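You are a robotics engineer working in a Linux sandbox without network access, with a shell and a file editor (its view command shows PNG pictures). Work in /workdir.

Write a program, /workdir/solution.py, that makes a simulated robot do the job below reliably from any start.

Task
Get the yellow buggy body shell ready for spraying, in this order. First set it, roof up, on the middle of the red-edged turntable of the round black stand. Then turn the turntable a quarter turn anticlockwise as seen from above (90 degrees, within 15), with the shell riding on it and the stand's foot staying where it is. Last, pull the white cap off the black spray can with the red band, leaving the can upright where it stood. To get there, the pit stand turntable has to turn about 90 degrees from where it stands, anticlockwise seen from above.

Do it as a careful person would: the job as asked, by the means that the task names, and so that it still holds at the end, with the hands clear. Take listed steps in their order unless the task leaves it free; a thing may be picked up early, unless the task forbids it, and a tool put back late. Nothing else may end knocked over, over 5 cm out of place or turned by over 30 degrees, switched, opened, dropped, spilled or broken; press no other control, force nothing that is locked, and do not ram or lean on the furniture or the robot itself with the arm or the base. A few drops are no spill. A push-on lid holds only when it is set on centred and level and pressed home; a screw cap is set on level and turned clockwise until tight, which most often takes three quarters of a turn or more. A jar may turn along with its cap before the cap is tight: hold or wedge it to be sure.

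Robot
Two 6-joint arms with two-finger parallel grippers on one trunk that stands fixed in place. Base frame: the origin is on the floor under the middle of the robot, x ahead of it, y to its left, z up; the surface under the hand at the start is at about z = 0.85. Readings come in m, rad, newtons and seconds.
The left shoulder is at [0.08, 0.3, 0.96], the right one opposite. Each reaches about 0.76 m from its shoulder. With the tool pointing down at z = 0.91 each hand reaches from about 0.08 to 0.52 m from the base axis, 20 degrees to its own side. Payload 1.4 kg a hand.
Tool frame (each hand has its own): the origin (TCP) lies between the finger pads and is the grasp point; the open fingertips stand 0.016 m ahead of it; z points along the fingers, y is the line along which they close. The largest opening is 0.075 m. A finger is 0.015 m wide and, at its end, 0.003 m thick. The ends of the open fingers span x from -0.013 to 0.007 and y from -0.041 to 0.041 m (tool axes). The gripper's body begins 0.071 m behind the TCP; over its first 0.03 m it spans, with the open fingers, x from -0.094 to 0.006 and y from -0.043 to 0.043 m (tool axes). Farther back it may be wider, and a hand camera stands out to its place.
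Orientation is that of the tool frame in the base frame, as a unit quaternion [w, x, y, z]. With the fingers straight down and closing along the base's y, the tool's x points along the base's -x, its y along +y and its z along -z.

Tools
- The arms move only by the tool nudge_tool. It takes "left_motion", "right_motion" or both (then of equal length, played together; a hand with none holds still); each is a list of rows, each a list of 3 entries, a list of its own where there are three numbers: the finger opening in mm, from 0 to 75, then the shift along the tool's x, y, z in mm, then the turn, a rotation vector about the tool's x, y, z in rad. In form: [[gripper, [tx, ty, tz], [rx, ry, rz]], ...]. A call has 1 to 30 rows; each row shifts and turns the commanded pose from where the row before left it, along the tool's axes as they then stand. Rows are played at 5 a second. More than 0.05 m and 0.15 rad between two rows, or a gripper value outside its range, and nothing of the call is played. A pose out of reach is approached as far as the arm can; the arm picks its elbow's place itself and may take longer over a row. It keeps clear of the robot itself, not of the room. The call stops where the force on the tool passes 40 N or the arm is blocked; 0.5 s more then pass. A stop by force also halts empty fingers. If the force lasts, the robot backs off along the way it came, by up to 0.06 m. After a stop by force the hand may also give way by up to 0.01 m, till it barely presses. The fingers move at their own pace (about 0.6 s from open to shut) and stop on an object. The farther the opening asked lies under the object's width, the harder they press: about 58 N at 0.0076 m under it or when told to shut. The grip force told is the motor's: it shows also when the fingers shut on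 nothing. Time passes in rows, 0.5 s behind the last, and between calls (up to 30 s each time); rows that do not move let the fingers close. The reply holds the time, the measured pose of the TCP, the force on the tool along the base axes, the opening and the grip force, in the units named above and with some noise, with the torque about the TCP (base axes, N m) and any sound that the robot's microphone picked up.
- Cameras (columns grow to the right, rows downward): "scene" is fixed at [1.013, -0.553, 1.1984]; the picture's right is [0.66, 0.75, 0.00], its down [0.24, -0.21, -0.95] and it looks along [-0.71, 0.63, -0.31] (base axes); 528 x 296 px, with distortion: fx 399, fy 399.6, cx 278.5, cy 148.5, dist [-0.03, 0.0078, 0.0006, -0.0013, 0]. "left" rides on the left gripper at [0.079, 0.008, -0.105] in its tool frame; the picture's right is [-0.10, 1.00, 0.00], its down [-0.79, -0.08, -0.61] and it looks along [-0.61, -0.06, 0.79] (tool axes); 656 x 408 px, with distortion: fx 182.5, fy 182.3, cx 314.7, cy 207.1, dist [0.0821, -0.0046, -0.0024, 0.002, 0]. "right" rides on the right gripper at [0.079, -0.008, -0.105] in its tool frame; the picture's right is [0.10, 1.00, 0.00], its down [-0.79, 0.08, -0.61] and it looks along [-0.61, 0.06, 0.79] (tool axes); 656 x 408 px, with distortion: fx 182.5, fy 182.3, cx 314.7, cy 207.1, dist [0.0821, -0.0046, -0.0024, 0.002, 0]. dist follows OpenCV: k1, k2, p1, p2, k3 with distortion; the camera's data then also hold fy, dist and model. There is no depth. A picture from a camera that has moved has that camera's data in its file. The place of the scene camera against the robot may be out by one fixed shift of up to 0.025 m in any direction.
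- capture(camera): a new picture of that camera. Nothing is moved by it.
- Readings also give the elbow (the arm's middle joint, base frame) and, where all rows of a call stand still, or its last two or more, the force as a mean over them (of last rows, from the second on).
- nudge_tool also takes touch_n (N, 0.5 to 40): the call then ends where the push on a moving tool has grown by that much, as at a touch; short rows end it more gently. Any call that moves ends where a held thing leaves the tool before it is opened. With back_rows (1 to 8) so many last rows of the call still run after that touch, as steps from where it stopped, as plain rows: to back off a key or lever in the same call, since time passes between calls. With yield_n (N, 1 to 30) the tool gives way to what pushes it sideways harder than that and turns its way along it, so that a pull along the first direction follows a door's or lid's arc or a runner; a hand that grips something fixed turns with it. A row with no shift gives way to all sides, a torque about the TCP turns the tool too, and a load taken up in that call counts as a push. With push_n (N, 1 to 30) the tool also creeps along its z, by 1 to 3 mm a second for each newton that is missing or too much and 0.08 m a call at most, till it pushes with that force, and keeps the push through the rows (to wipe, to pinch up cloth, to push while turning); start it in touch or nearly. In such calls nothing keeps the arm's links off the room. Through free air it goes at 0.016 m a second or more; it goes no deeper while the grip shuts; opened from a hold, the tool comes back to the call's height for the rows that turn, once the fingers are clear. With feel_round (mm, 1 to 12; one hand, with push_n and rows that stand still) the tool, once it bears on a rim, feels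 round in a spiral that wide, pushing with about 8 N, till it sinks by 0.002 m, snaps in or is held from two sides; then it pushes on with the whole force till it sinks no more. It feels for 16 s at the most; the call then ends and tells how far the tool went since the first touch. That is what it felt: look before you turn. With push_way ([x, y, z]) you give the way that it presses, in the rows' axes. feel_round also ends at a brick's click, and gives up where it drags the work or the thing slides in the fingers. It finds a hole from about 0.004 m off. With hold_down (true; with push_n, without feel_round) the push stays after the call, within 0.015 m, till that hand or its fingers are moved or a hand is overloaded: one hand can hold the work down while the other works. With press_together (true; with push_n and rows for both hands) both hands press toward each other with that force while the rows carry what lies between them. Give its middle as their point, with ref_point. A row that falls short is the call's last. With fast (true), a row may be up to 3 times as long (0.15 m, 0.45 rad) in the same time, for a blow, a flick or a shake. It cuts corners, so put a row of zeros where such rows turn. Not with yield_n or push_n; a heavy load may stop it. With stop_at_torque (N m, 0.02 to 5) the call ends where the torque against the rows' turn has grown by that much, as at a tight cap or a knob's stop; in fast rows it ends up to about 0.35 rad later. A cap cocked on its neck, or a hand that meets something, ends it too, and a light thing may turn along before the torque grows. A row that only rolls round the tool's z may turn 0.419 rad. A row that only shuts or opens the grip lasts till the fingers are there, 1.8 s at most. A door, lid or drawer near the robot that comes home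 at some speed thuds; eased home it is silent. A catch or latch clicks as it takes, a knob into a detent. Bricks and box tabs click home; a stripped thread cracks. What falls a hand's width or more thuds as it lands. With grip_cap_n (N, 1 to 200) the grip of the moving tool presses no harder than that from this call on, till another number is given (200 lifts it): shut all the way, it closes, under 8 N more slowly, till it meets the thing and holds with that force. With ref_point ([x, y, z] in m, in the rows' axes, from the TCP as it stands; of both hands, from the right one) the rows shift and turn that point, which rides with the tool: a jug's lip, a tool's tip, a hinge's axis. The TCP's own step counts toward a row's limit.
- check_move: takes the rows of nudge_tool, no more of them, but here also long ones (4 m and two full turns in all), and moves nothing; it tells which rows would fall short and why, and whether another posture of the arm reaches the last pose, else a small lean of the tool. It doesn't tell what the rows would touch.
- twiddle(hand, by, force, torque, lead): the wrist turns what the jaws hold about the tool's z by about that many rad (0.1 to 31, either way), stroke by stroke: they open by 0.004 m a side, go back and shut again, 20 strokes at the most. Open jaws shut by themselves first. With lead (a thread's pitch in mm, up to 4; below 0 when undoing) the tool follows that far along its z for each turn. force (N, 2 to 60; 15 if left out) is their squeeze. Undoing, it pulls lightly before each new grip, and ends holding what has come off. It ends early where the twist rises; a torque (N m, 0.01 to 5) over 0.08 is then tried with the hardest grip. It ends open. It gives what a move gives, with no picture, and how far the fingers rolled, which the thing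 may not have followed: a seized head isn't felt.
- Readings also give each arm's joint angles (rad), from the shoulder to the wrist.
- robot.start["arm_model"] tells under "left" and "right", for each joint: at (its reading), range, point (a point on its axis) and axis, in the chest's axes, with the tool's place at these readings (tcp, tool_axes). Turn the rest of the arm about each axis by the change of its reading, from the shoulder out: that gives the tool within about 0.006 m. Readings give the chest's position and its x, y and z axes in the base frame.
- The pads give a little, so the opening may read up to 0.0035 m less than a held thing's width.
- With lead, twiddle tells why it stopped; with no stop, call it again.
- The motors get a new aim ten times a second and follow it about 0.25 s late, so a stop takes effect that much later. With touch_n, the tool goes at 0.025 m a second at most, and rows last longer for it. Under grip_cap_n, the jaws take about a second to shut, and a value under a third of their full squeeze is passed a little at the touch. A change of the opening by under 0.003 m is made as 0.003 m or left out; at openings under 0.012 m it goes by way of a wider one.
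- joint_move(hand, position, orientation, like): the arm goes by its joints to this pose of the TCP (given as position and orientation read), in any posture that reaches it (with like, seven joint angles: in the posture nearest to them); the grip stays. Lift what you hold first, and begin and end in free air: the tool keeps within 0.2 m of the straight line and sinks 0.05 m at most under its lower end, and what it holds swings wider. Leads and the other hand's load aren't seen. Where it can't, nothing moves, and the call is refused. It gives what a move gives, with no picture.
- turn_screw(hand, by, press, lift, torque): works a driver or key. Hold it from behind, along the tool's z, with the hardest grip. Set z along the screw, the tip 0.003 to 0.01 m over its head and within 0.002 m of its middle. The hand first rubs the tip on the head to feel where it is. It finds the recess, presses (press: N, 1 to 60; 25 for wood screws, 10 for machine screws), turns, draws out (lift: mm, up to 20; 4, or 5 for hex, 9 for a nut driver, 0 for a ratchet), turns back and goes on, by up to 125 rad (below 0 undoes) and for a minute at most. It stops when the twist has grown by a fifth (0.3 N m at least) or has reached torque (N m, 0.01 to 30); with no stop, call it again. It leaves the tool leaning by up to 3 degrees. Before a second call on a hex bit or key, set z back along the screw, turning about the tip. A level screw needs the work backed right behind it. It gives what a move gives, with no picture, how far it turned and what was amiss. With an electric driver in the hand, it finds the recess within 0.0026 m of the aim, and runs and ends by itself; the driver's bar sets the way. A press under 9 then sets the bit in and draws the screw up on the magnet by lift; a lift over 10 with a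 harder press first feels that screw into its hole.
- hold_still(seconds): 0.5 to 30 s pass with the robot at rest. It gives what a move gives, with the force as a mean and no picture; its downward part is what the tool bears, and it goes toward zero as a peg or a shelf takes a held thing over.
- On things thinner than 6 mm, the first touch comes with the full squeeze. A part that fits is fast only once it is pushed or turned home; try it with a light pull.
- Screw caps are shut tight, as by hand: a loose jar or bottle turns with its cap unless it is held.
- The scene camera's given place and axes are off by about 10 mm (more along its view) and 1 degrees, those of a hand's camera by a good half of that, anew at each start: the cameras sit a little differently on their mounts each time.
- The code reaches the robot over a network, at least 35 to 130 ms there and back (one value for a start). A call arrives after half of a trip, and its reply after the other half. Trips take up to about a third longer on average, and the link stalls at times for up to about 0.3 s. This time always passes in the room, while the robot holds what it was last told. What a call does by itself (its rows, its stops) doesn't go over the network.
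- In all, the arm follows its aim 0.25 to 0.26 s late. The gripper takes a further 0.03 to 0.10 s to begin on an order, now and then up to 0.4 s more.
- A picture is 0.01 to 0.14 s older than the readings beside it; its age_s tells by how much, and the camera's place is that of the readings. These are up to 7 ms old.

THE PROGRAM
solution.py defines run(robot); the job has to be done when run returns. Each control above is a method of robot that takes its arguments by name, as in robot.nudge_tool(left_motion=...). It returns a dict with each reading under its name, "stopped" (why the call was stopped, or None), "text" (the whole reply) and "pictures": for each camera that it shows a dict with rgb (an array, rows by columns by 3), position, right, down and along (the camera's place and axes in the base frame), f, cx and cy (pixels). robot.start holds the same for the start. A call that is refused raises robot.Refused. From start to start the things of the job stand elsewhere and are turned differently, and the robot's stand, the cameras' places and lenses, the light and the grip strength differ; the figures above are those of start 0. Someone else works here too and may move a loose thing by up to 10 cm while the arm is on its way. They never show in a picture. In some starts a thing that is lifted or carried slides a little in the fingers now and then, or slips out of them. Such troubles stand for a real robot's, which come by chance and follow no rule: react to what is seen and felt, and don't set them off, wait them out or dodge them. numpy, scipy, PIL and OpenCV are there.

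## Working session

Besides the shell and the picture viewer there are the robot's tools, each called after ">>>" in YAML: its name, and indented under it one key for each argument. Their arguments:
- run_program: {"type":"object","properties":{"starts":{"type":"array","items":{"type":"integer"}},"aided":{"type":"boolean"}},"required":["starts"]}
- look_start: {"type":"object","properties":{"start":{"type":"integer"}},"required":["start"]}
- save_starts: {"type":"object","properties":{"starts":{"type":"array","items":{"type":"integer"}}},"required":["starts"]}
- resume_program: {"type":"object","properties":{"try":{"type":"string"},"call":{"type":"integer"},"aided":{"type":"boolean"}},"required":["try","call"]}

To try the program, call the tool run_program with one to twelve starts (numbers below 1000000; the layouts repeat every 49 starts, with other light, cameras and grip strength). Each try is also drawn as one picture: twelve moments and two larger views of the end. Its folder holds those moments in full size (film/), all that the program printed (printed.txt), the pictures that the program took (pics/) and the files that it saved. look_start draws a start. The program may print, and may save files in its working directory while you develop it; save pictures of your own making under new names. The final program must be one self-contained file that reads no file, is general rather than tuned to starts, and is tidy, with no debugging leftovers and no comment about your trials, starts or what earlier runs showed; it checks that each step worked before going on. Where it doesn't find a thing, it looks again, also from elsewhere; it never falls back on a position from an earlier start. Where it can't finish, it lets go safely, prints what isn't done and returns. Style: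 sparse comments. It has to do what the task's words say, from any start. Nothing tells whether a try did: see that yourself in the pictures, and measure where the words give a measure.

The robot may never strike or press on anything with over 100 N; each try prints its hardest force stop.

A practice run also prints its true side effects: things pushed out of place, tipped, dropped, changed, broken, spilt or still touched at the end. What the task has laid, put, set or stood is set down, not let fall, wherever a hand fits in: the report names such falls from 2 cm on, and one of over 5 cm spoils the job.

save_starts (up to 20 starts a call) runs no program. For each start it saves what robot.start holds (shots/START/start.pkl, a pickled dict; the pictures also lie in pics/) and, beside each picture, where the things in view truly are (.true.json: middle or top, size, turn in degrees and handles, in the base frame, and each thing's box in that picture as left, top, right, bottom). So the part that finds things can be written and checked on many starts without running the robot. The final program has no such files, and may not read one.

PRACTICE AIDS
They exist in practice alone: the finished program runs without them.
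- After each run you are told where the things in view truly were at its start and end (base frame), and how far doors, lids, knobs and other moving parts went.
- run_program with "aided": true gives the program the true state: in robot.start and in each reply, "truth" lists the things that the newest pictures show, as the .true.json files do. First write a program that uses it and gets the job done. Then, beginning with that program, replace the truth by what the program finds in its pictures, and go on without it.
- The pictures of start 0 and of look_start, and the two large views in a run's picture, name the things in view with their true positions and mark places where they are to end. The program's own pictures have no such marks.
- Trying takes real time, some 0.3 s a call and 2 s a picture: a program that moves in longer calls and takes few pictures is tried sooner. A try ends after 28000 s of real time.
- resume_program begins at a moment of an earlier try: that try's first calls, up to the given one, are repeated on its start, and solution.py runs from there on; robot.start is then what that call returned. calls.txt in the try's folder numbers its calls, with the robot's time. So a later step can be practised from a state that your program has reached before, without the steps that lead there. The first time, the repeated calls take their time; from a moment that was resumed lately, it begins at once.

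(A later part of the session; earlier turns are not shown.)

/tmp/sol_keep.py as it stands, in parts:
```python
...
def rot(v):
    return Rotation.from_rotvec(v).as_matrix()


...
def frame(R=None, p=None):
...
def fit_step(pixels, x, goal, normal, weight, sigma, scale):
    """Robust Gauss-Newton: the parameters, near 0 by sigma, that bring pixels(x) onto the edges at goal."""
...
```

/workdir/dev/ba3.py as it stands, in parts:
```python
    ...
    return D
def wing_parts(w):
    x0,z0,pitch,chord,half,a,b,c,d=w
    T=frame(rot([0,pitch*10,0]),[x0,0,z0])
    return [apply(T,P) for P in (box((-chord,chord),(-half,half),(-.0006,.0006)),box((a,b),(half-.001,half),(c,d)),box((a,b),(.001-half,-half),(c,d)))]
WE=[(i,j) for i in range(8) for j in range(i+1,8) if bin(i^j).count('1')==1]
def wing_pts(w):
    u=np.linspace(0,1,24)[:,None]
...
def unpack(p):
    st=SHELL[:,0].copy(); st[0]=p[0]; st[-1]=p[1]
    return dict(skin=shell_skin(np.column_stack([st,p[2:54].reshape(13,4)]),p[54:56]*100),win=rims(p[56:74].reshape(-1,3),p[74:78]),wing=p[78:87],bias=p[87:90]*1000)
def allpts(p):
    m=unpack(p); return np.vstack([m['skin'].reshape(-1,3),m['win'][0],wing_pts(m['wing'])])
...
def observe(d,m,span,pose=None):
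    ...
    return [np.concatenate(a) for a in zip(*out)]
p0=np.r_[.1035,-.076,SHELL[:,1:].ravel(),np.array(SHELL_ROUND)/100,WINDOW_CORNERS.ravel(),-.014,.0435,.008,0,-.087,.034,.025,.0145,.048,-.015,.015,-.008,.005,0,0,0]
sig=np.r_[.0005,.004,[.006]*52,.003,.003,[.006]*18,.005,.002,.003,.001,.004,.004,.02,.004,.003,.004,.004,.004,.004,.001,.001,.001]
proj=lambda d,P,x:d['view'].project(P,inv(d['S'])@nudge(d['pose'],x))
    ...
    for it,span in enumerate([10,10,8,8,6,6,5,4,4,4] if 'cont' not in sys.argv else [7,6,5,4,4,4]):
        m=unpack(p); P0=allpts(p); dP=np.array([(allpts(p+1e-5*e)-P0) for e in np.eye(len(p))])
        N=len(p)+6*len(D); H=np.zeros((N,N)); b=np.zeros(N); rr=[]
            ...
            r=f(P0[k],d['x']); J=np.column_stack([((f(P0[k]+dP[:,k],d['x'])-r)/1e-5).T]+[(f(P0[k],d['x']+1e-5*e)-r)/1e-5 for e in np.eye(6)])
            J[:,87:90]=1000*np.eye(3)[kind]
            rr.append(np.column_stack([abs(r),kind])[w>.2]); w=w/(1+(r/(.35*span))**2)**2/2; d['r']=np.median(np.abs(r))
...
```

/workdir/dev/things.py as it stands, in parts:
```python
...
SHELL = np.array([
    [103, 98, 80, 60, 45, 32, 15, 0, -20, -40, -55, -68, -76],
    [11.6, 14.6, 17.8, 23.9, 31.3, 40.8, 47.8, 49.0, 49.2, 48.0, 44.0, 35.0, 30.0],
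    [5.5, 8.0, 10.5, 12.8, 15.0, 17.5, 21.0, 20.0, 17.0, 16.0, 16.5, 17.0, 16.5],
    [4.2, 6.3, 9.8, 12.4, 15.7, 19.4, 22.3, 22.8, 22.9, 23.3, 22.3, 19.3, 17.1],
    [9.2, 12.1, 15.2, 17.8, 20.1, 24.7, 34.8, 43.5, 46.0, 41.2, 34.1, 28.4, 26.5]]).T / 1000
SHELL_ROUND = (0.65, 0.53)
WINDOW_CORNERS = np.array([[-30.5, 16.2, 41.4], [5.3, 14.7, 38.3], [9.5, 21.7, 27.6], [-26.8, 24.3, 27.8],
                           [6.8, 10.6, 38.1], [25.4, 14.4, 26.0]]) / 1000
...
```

View /workdir/v/a.png

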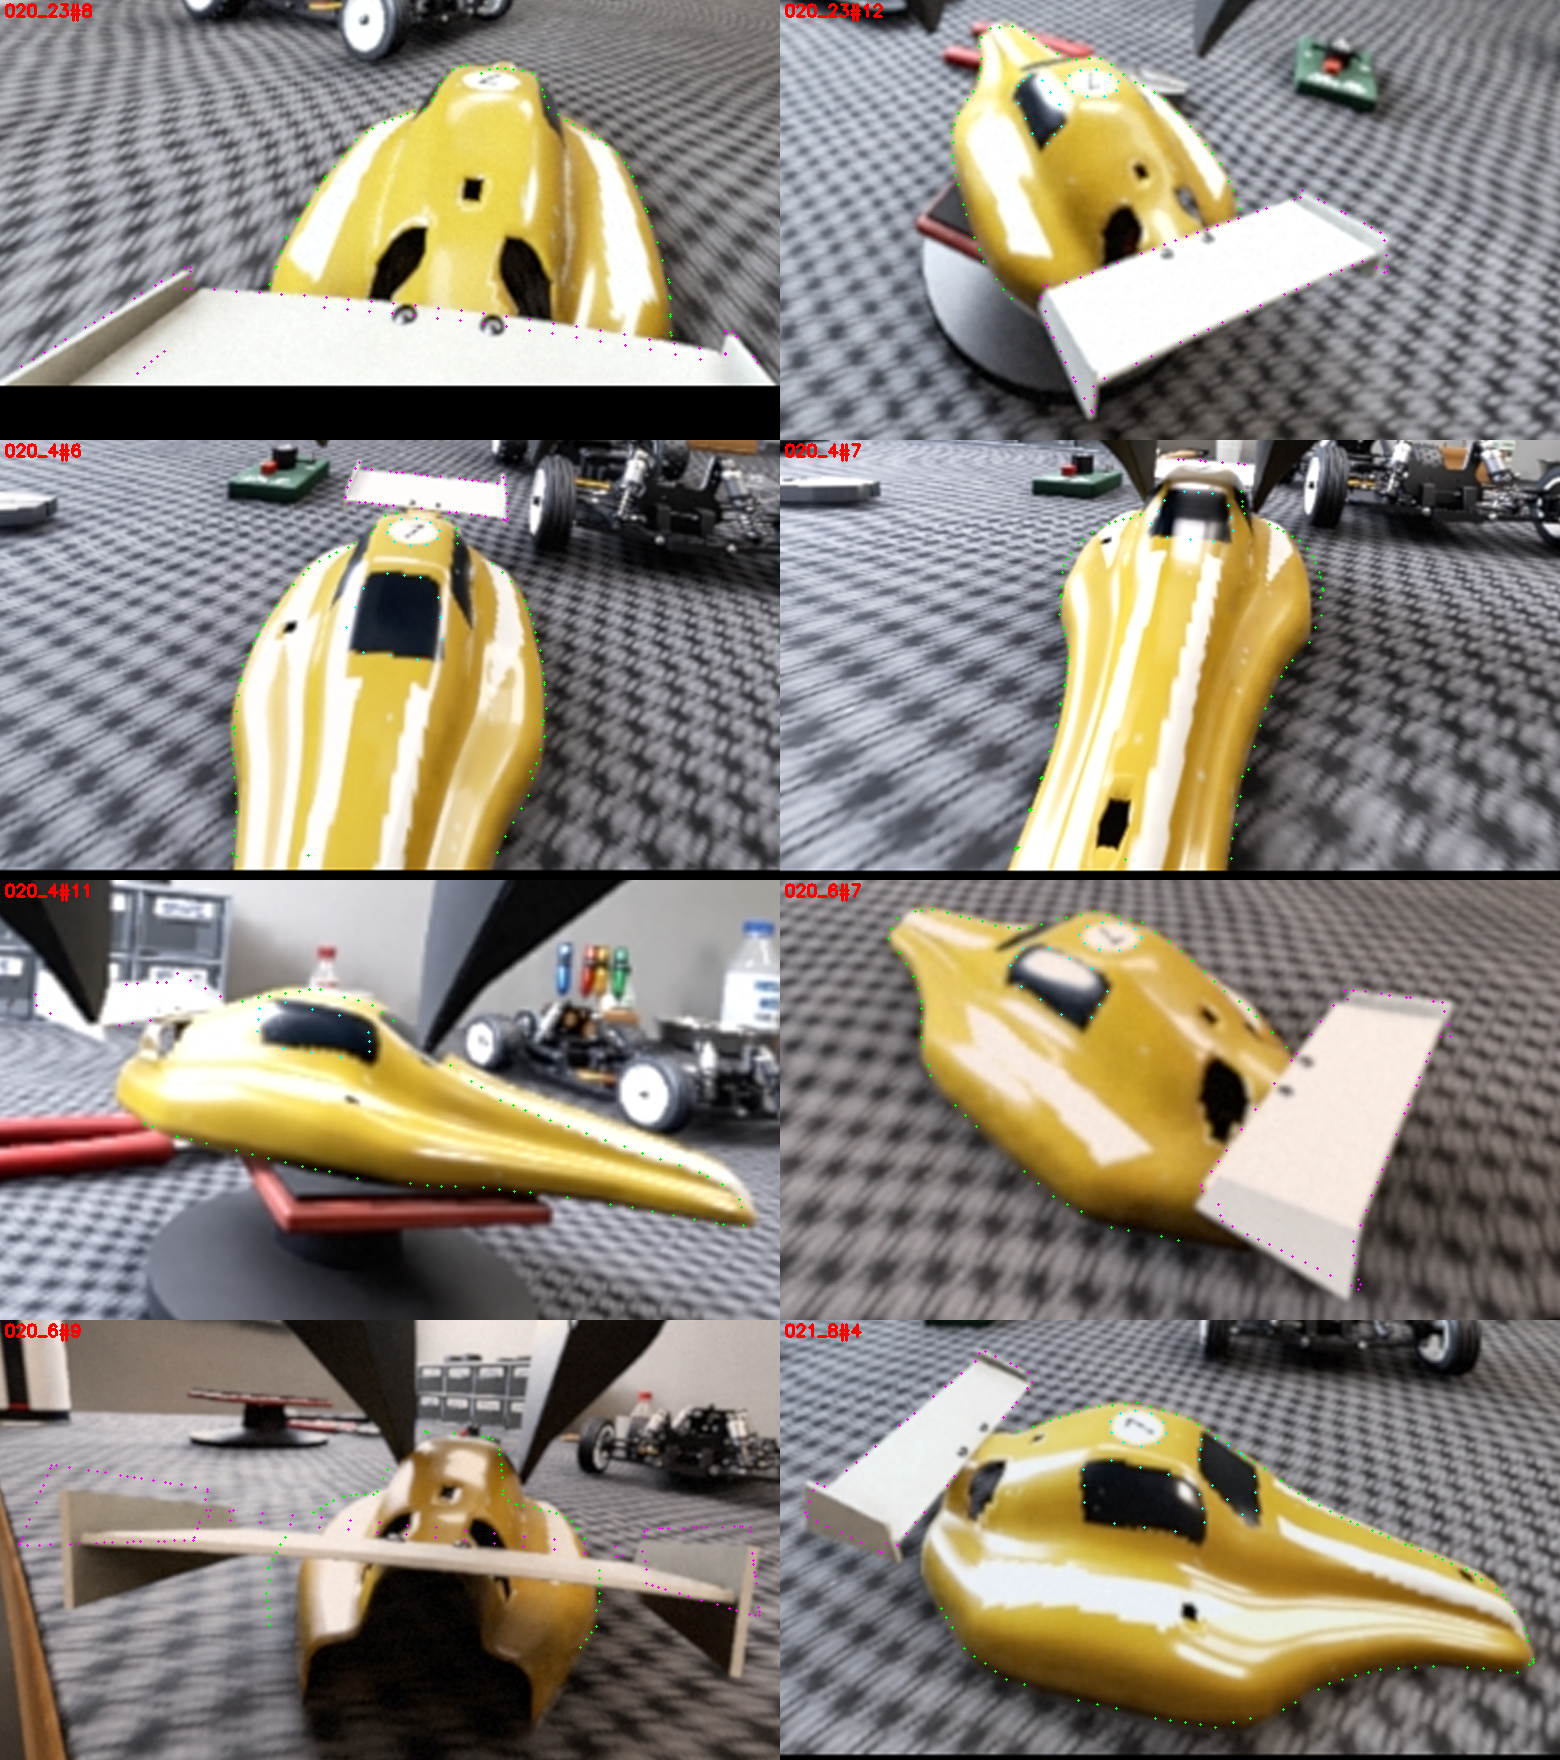

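```bash
cd /workdir; python3 - <<'E'
s=open('/workdir/dev/ba3.py').read()
s=s.replace("T=frame(rot([0,pitch*10,0]),[x0,0,z0])","T=frame([[1,0,0],[0,1,0],[-pitch*10,0,1]],[x0,0,z0])")
s=s.replace("-.014,.0435,.008,0,-.087,.034,.025,.0145,.048,-.015,.015,-.008,.005,0,0,0]","-.017,.043,.01,-.0007,-.0889,.0327,.034,.0135,.0435,-.0145,.0135,-.009,.0046,0,0,0]")
s=s.replace("[.006]*52,.003,.003","*[.004,.0012,.003,.002]*13,.0002,.0002").replace("np.r_[.0005,.004,*[.004,.0012,.003,.002]*13","np.r_[.0003,.004,[.004,.0012,.003,.002]*13")
s=s.replace(".004,.004,.004,.004,.001,.001,.001]",".002,.002,.001,.004,.001,.001,.001]")
open('/workdir/dev/ba3.py','w').write(s)
E
grep -n "^sig" dev/ba3.py; time python3 dev/ba3.py fit
```

```text
47:sig=np.r_[.0003,.004,[.004,.0012,.003,.002]*13,.0002,.0002,[.006]*18,.005,.002,.003,.001,.004,.004,.02,.004,.003,.002,.002,.001,.004,.001,.001,.001]
0 [np.float64(1.15), np.float64(0.96), np.float64(1.7)]
1 [np.float64(0.74), np.float64(0.55), np.float64(0.62)]
2 [np.float64(0.66), np.float64(0.52), np.float64(0.46)]
3 [np.float64(0.64), np.float64(0.49), np.float64(0.37)]
4 [np.float64(0.61), np.float64(0.48), np.float64(0.32)]
5 [np.float64(0.6), np.float64(0.46), np.float64(0.3)]
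6 [np.float64(0.57), np.float64(0.45), np.float64(0.28)]
7 [np.float64(0.57), np.float64(0.44), np.float64(0.25)]
8 [np.float64(0.56), np.float64(0.43), np.float64(0.24)]
9 [np.float64(0.54), np.float64(0.43), np.float64(0.25)]
[104.1 -76. ]
[[10.4 14.6 18.2 24.4 31.5 40.6 48.1 49.8 50.1 49.  44.5 35.7 30.6]
 [ 3.7  6.3  8.4  9.8 11.9 14.8 19.9 22.5 20.6 18.  17.2 16.6 16.3]
 [ 5.7  8.8 13.  14.9 17.2 20.3 22.7 22.1 21.6 22.8 21.8 18.6 16.6]
 [ 6.7  8.3 11.5 14.6 17.4 22.9 33.  42.3 46.2 40.4 33.  27.2 25.7]]
[0.5879 0.5225]
[[-31.9  16.1  41.3]
 [  5.9  14.5  37.4]
 [  9.8  22.7  26.5]
 [-28.   25.   26.8]
 [  5.4  11.3  38. ]
 [ 25.4  15.8  26. ]]
[-17.   42.6  10.2  -0.8]
[-89.6  31.8  33.9  13.1  43.2 -14.2   9.7  -6.2   6.2]
[-0.0355  1.0294 -0.1138]
wing bounds [-0.1038 -0.0432  0.0224] [-0.0765  0.0432  0.0428]
real	0m38.317s
user	1m1.852s
sys	0m5.814s
```

View /workdir/v/a.png

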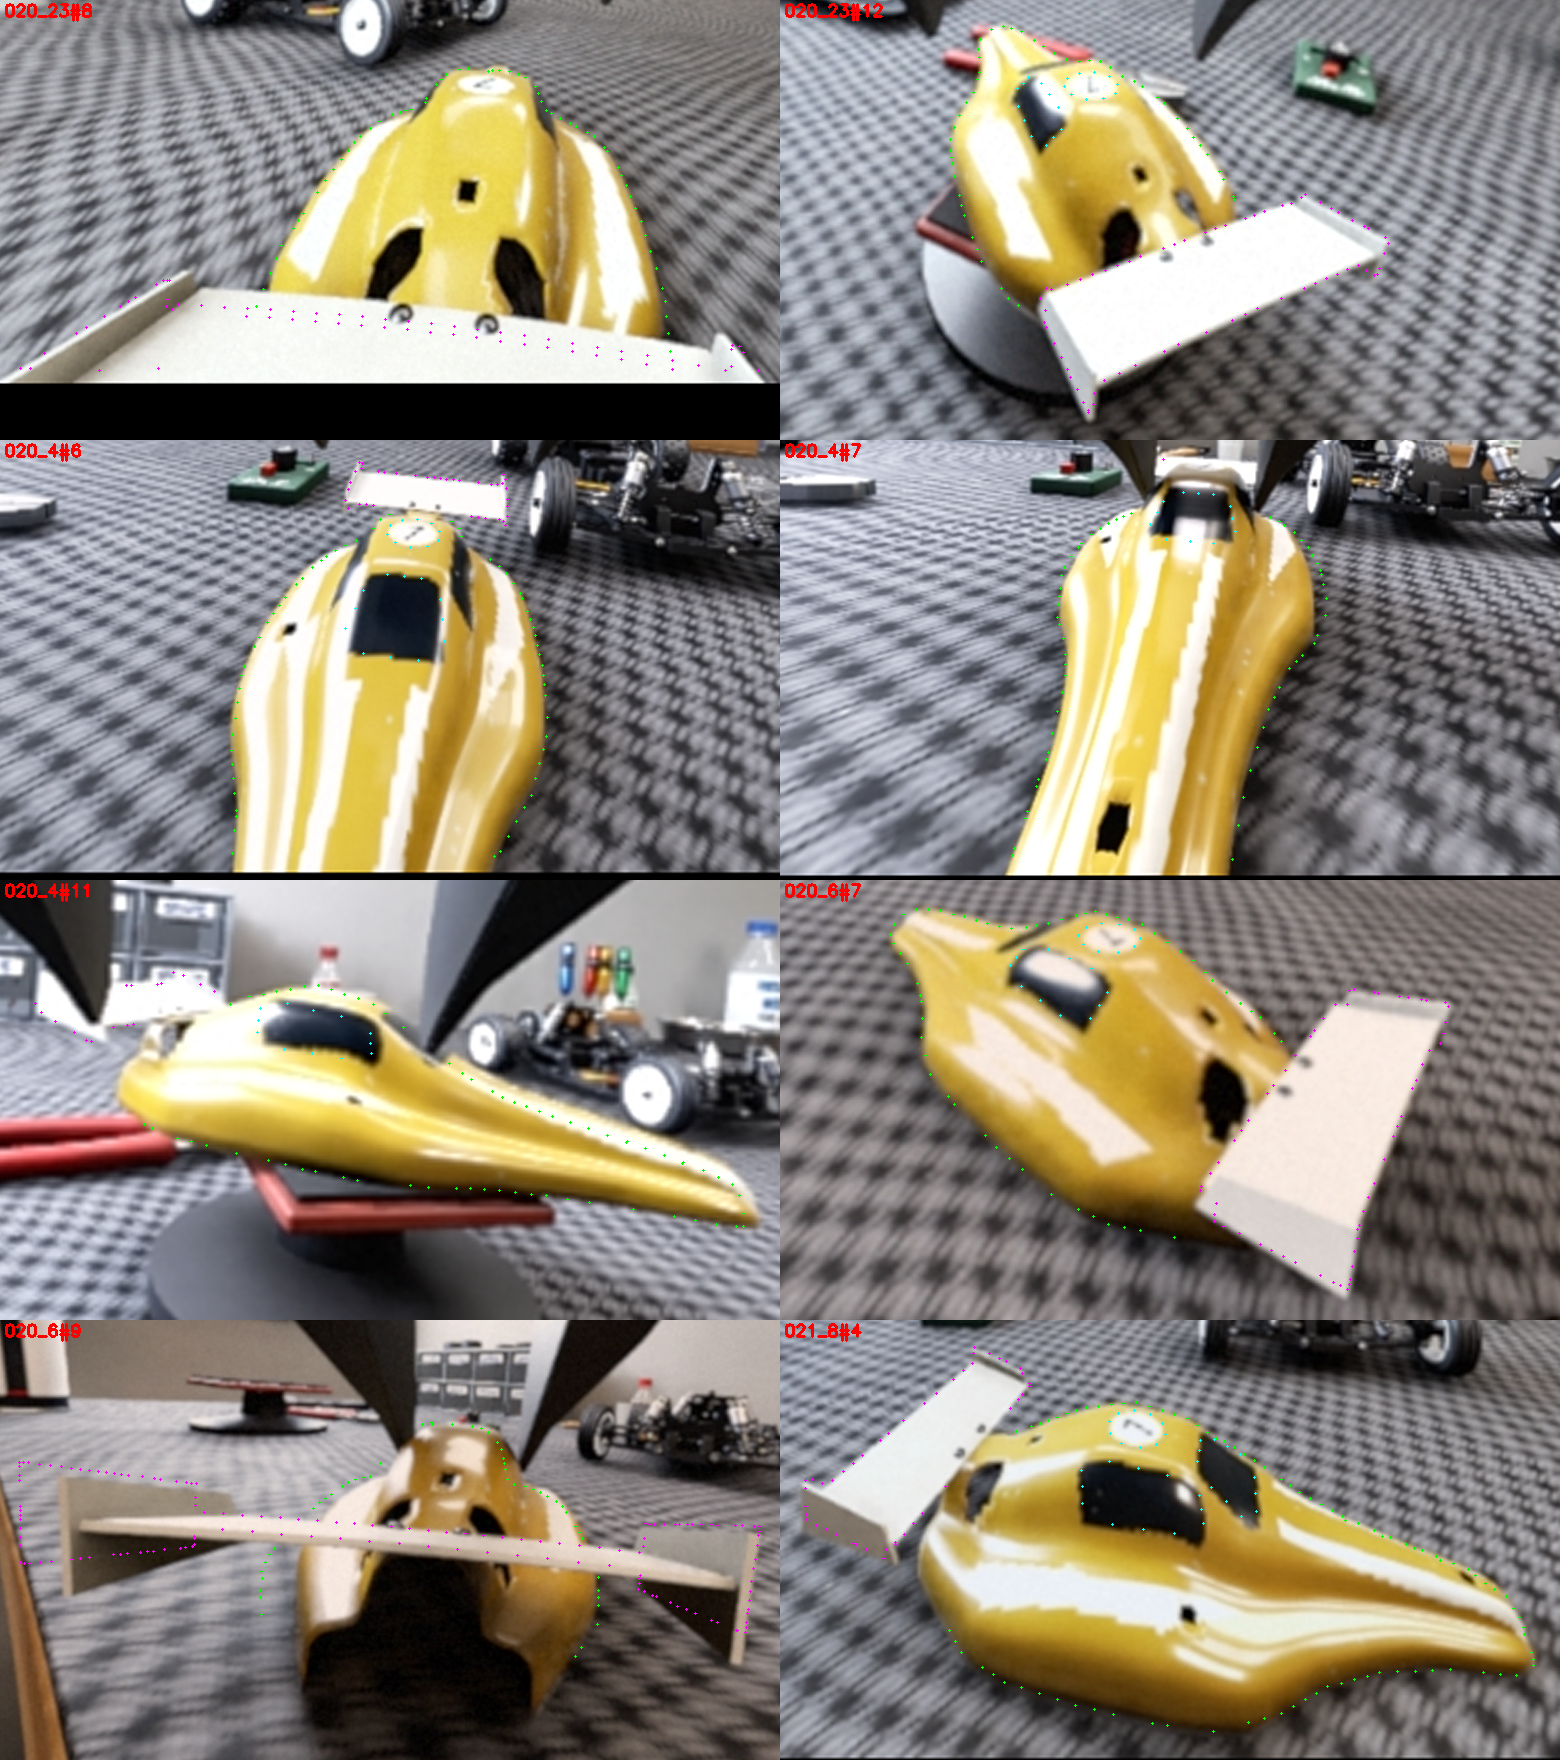

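```bash
cd /workdir; python3 - <<'E'
s=open('/workdir/dev/ba3.py').read()
a=s.index('def wing_parts'); b=s.index('WE=')
s=s[:a]+'''def wing_parts(w):
    xl,zl,xt,zt,half,a,a0,a1,b,b0,b1=w
    blade=np.array([[x,y,z+d] for x,z in ((xl,zl),(xt,zt)) for y in (-half,half) for d in (-.0006,.0006)])
    plate=np.array([[x,y,z] for x,zz in ((a,(a0,a1)),(b,(b0,b1))) for y in (half-.0012,half) for z in zz])
    return [blade,plate,plate*[1,-1,1]]
'''+s[b:]
s=s.replace("wing=p[78:87],bias=p[87:90]*1000","wing=p[78:89],bias=p[89:92]*1000").replace("J[:,87:90]","J[:,89:92]").replace("p[78:87]","p[78:89]").replace("p[87:]","p[89:]")
a=s.index('p0=np.r_'); b=s.index('proj=')
s=s[:a]+'''p0=np.r_[.1035,-.076,SHELL[:,1:].ravel(),np.array(SHELL_ROUND)/100,WINDOW_CORNERS.ravel(),-.017,.043,.01,-.0007,-.0765,.0275,-.1025,.036,.0435,-.078,.025,.034,-.1035,.026,.042,.001,.001,0]
sig=np.r_[.0001,.004,[.004,.0012,.003,.002]*13,.0002,.0002,[.006]*18,.005,.002,.003,.001,.003,.003,.003,.003,.003,.003,.003,.003,.0001,.002,.003,.001,.001,.001]
p0[2+8*4]=.049; sig[2+8*4]=.00005; p0[2+8*4+3]=.045; sig[2+8*4+3]=.0002
def refit(d,p,offs):
    m=unpack(p); P=allpts(p); best=(-1,None); x0=d['x'].copy()
    for o in offs:
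        d['x']=x0+np.r_[d['S'][:3,0]*o,0,0,0]
        for span in (14,9,6,4):
            k,goal,n,w,kind=observe(d,m,span)
            d['x'],r=fit_step(lambda x:proj(d,P[k],x),d['x'],goal-n*m['bias'][kind][:,None],n,w/2,d['sig'],.4*span)
        best=max(best,(((abs(r)<1.5)*w).sum()/len(r),d['x']),key=lambda t:t[0])
    d['x']=best[1]; return best[0]
'''+s[b:]
s=s.replace("        m=unpack(p); P0=allpts(p);","        if it in(2,5):\n            sc=[(d['n'],round(refit(d,p,(-.016,-.008,0,.008,.016)),2)) for d in D if d['dist']<.18]; print(sc)\n        m=unpack(p); P0=allpts(p);")
open('/workdir/dev/ba3.py','w').write(s)
E
time python3 dev/ba3.py fit
```

```text
0 [np.float64(1.41), np.float64(1.02), np.float64(1.55)]
1 [np.float64(0.74), np.float64(0.54), np.float64(0.56)]
[('016_4#9', np.float32(0.61)), ('016_4#10', np.float32(0.69)), ('016_4#11', np.float32(0.63)), ('017_4#5', np.float32(0.62)), ('017_4#6', np.float32(0.67)), ('017_4#7', np.float32(0.63)), ('020_23#8', np.float32(0.35)), ('020_23#9', np.float32(0.45)), ('020_4#6', np.float32(0.64)), ('020_4#7', np.float32(0.65)), ('020_4#9', np.float32(0.6)), ('020_6#8', np.float32(0.54)), ('020_6#9', np.float32(0.27)), ('020_6#11', np.float32(0.28)), ('021_7#5', np.float32(0.59)), ('021_7#6', np.float32(0.56)), ('45_018', np.float32(0.81)), ('45_023', np.float32(0.76)), ('45_027', np.float32(0.72))]
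2 [np.float64(0.63), np.float64(0.5), np.float64(0.34)]
3 [np.float64(0.63), np.float64(0.49), np.float64(0.29)]
4 [np.float64(0.61), np.float64(0.47), np.float64(0.28)]
[('016_4#9', np.float32(0.66)), ('016_4#10', np.float32(0.68)), ('016_4#11', np.float32(0.62)), ('017_4#5', np.float32(0.65)), ('017_4#6', np.float32(0.64)), ('017_4#7', np.float32(0.65)), ('020_23#8', np.float32(0.37)), ('020_23#9', np.float32(0.47)), ('020_4#6', np.float32(0.68)), ('020_4#7', np.float32(0.65)), ('020_4#9', np.float32(0.59)), ('020_6#8', np.float32(0.54)), ('020_6#9', np.float32(0.29)), ('020_6#11', np.float32(0.29)), ('021_7#5', np.float32(0.66)), ('021_7#6', np.float32(0.54)), ('45_018', np.float32(0.81)), ('45_023', np.float32(0.78)), ('45_027', np.float32(0.76))]
5 [np.float64(0.6), np.float64(0.46), np.float64(0.24)]
6 [np.float64(0.58), np.float64(0.45), np.float64(0.23)]
7 [np.float64(0.56), np.float64(0.43), np.float64(0.22)]
8 [np.float64(0.55), np.float64(0.43), np.float64(0.21)]
9 [np.float64(0.55), np.float64(0.42), np.float64(0.21)]
[103.5 -76. ]
[[ 9.9 13.9 17.4 23.5 30.5 39.5 47.4 49.1 49.1 48.4 43.8 35.2 30.2]
 [ 3.3  6.1  8.2  9.3 11.5 14.1 19.1 22.5 21.3 18.4 17.  16.  16.1]
 [ 4.8  7.6 11.5 13.7 16.3 19.6 22.3 22.1 22.2 22.5 21.5 18.4 16.4]
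 [ 6.4  8.4 11.8 14.5 17.2 22.5 32.2 41.6 45.1 39.9 32.5 26.8 25.5]]
[0.5741 0.5234]
[[-32.   16.1  41.5]
 [  5.5  14.5  37.6]
 [  9.4  22.6  26.8]
 [-28.2  24.9  26.9]
 [  5.1  11.2  38.2]
 [ 24.9  15.6  26.3]]
[-17.2  42.9  10.1  -0.7]
[ -76.5   27.8 -102.6   36.5   43.2  -79.5   25.2   34.1 -103.5   27.6   43. ]
[ 0.7062  0.9504 -0.0787]
wing bounds [-0.1035 -0.0432  0.0252] [-0.0765  0.0432  0.043 ]
real	1m1.615s
user	1m17.287s
sys	0m11.459s
```

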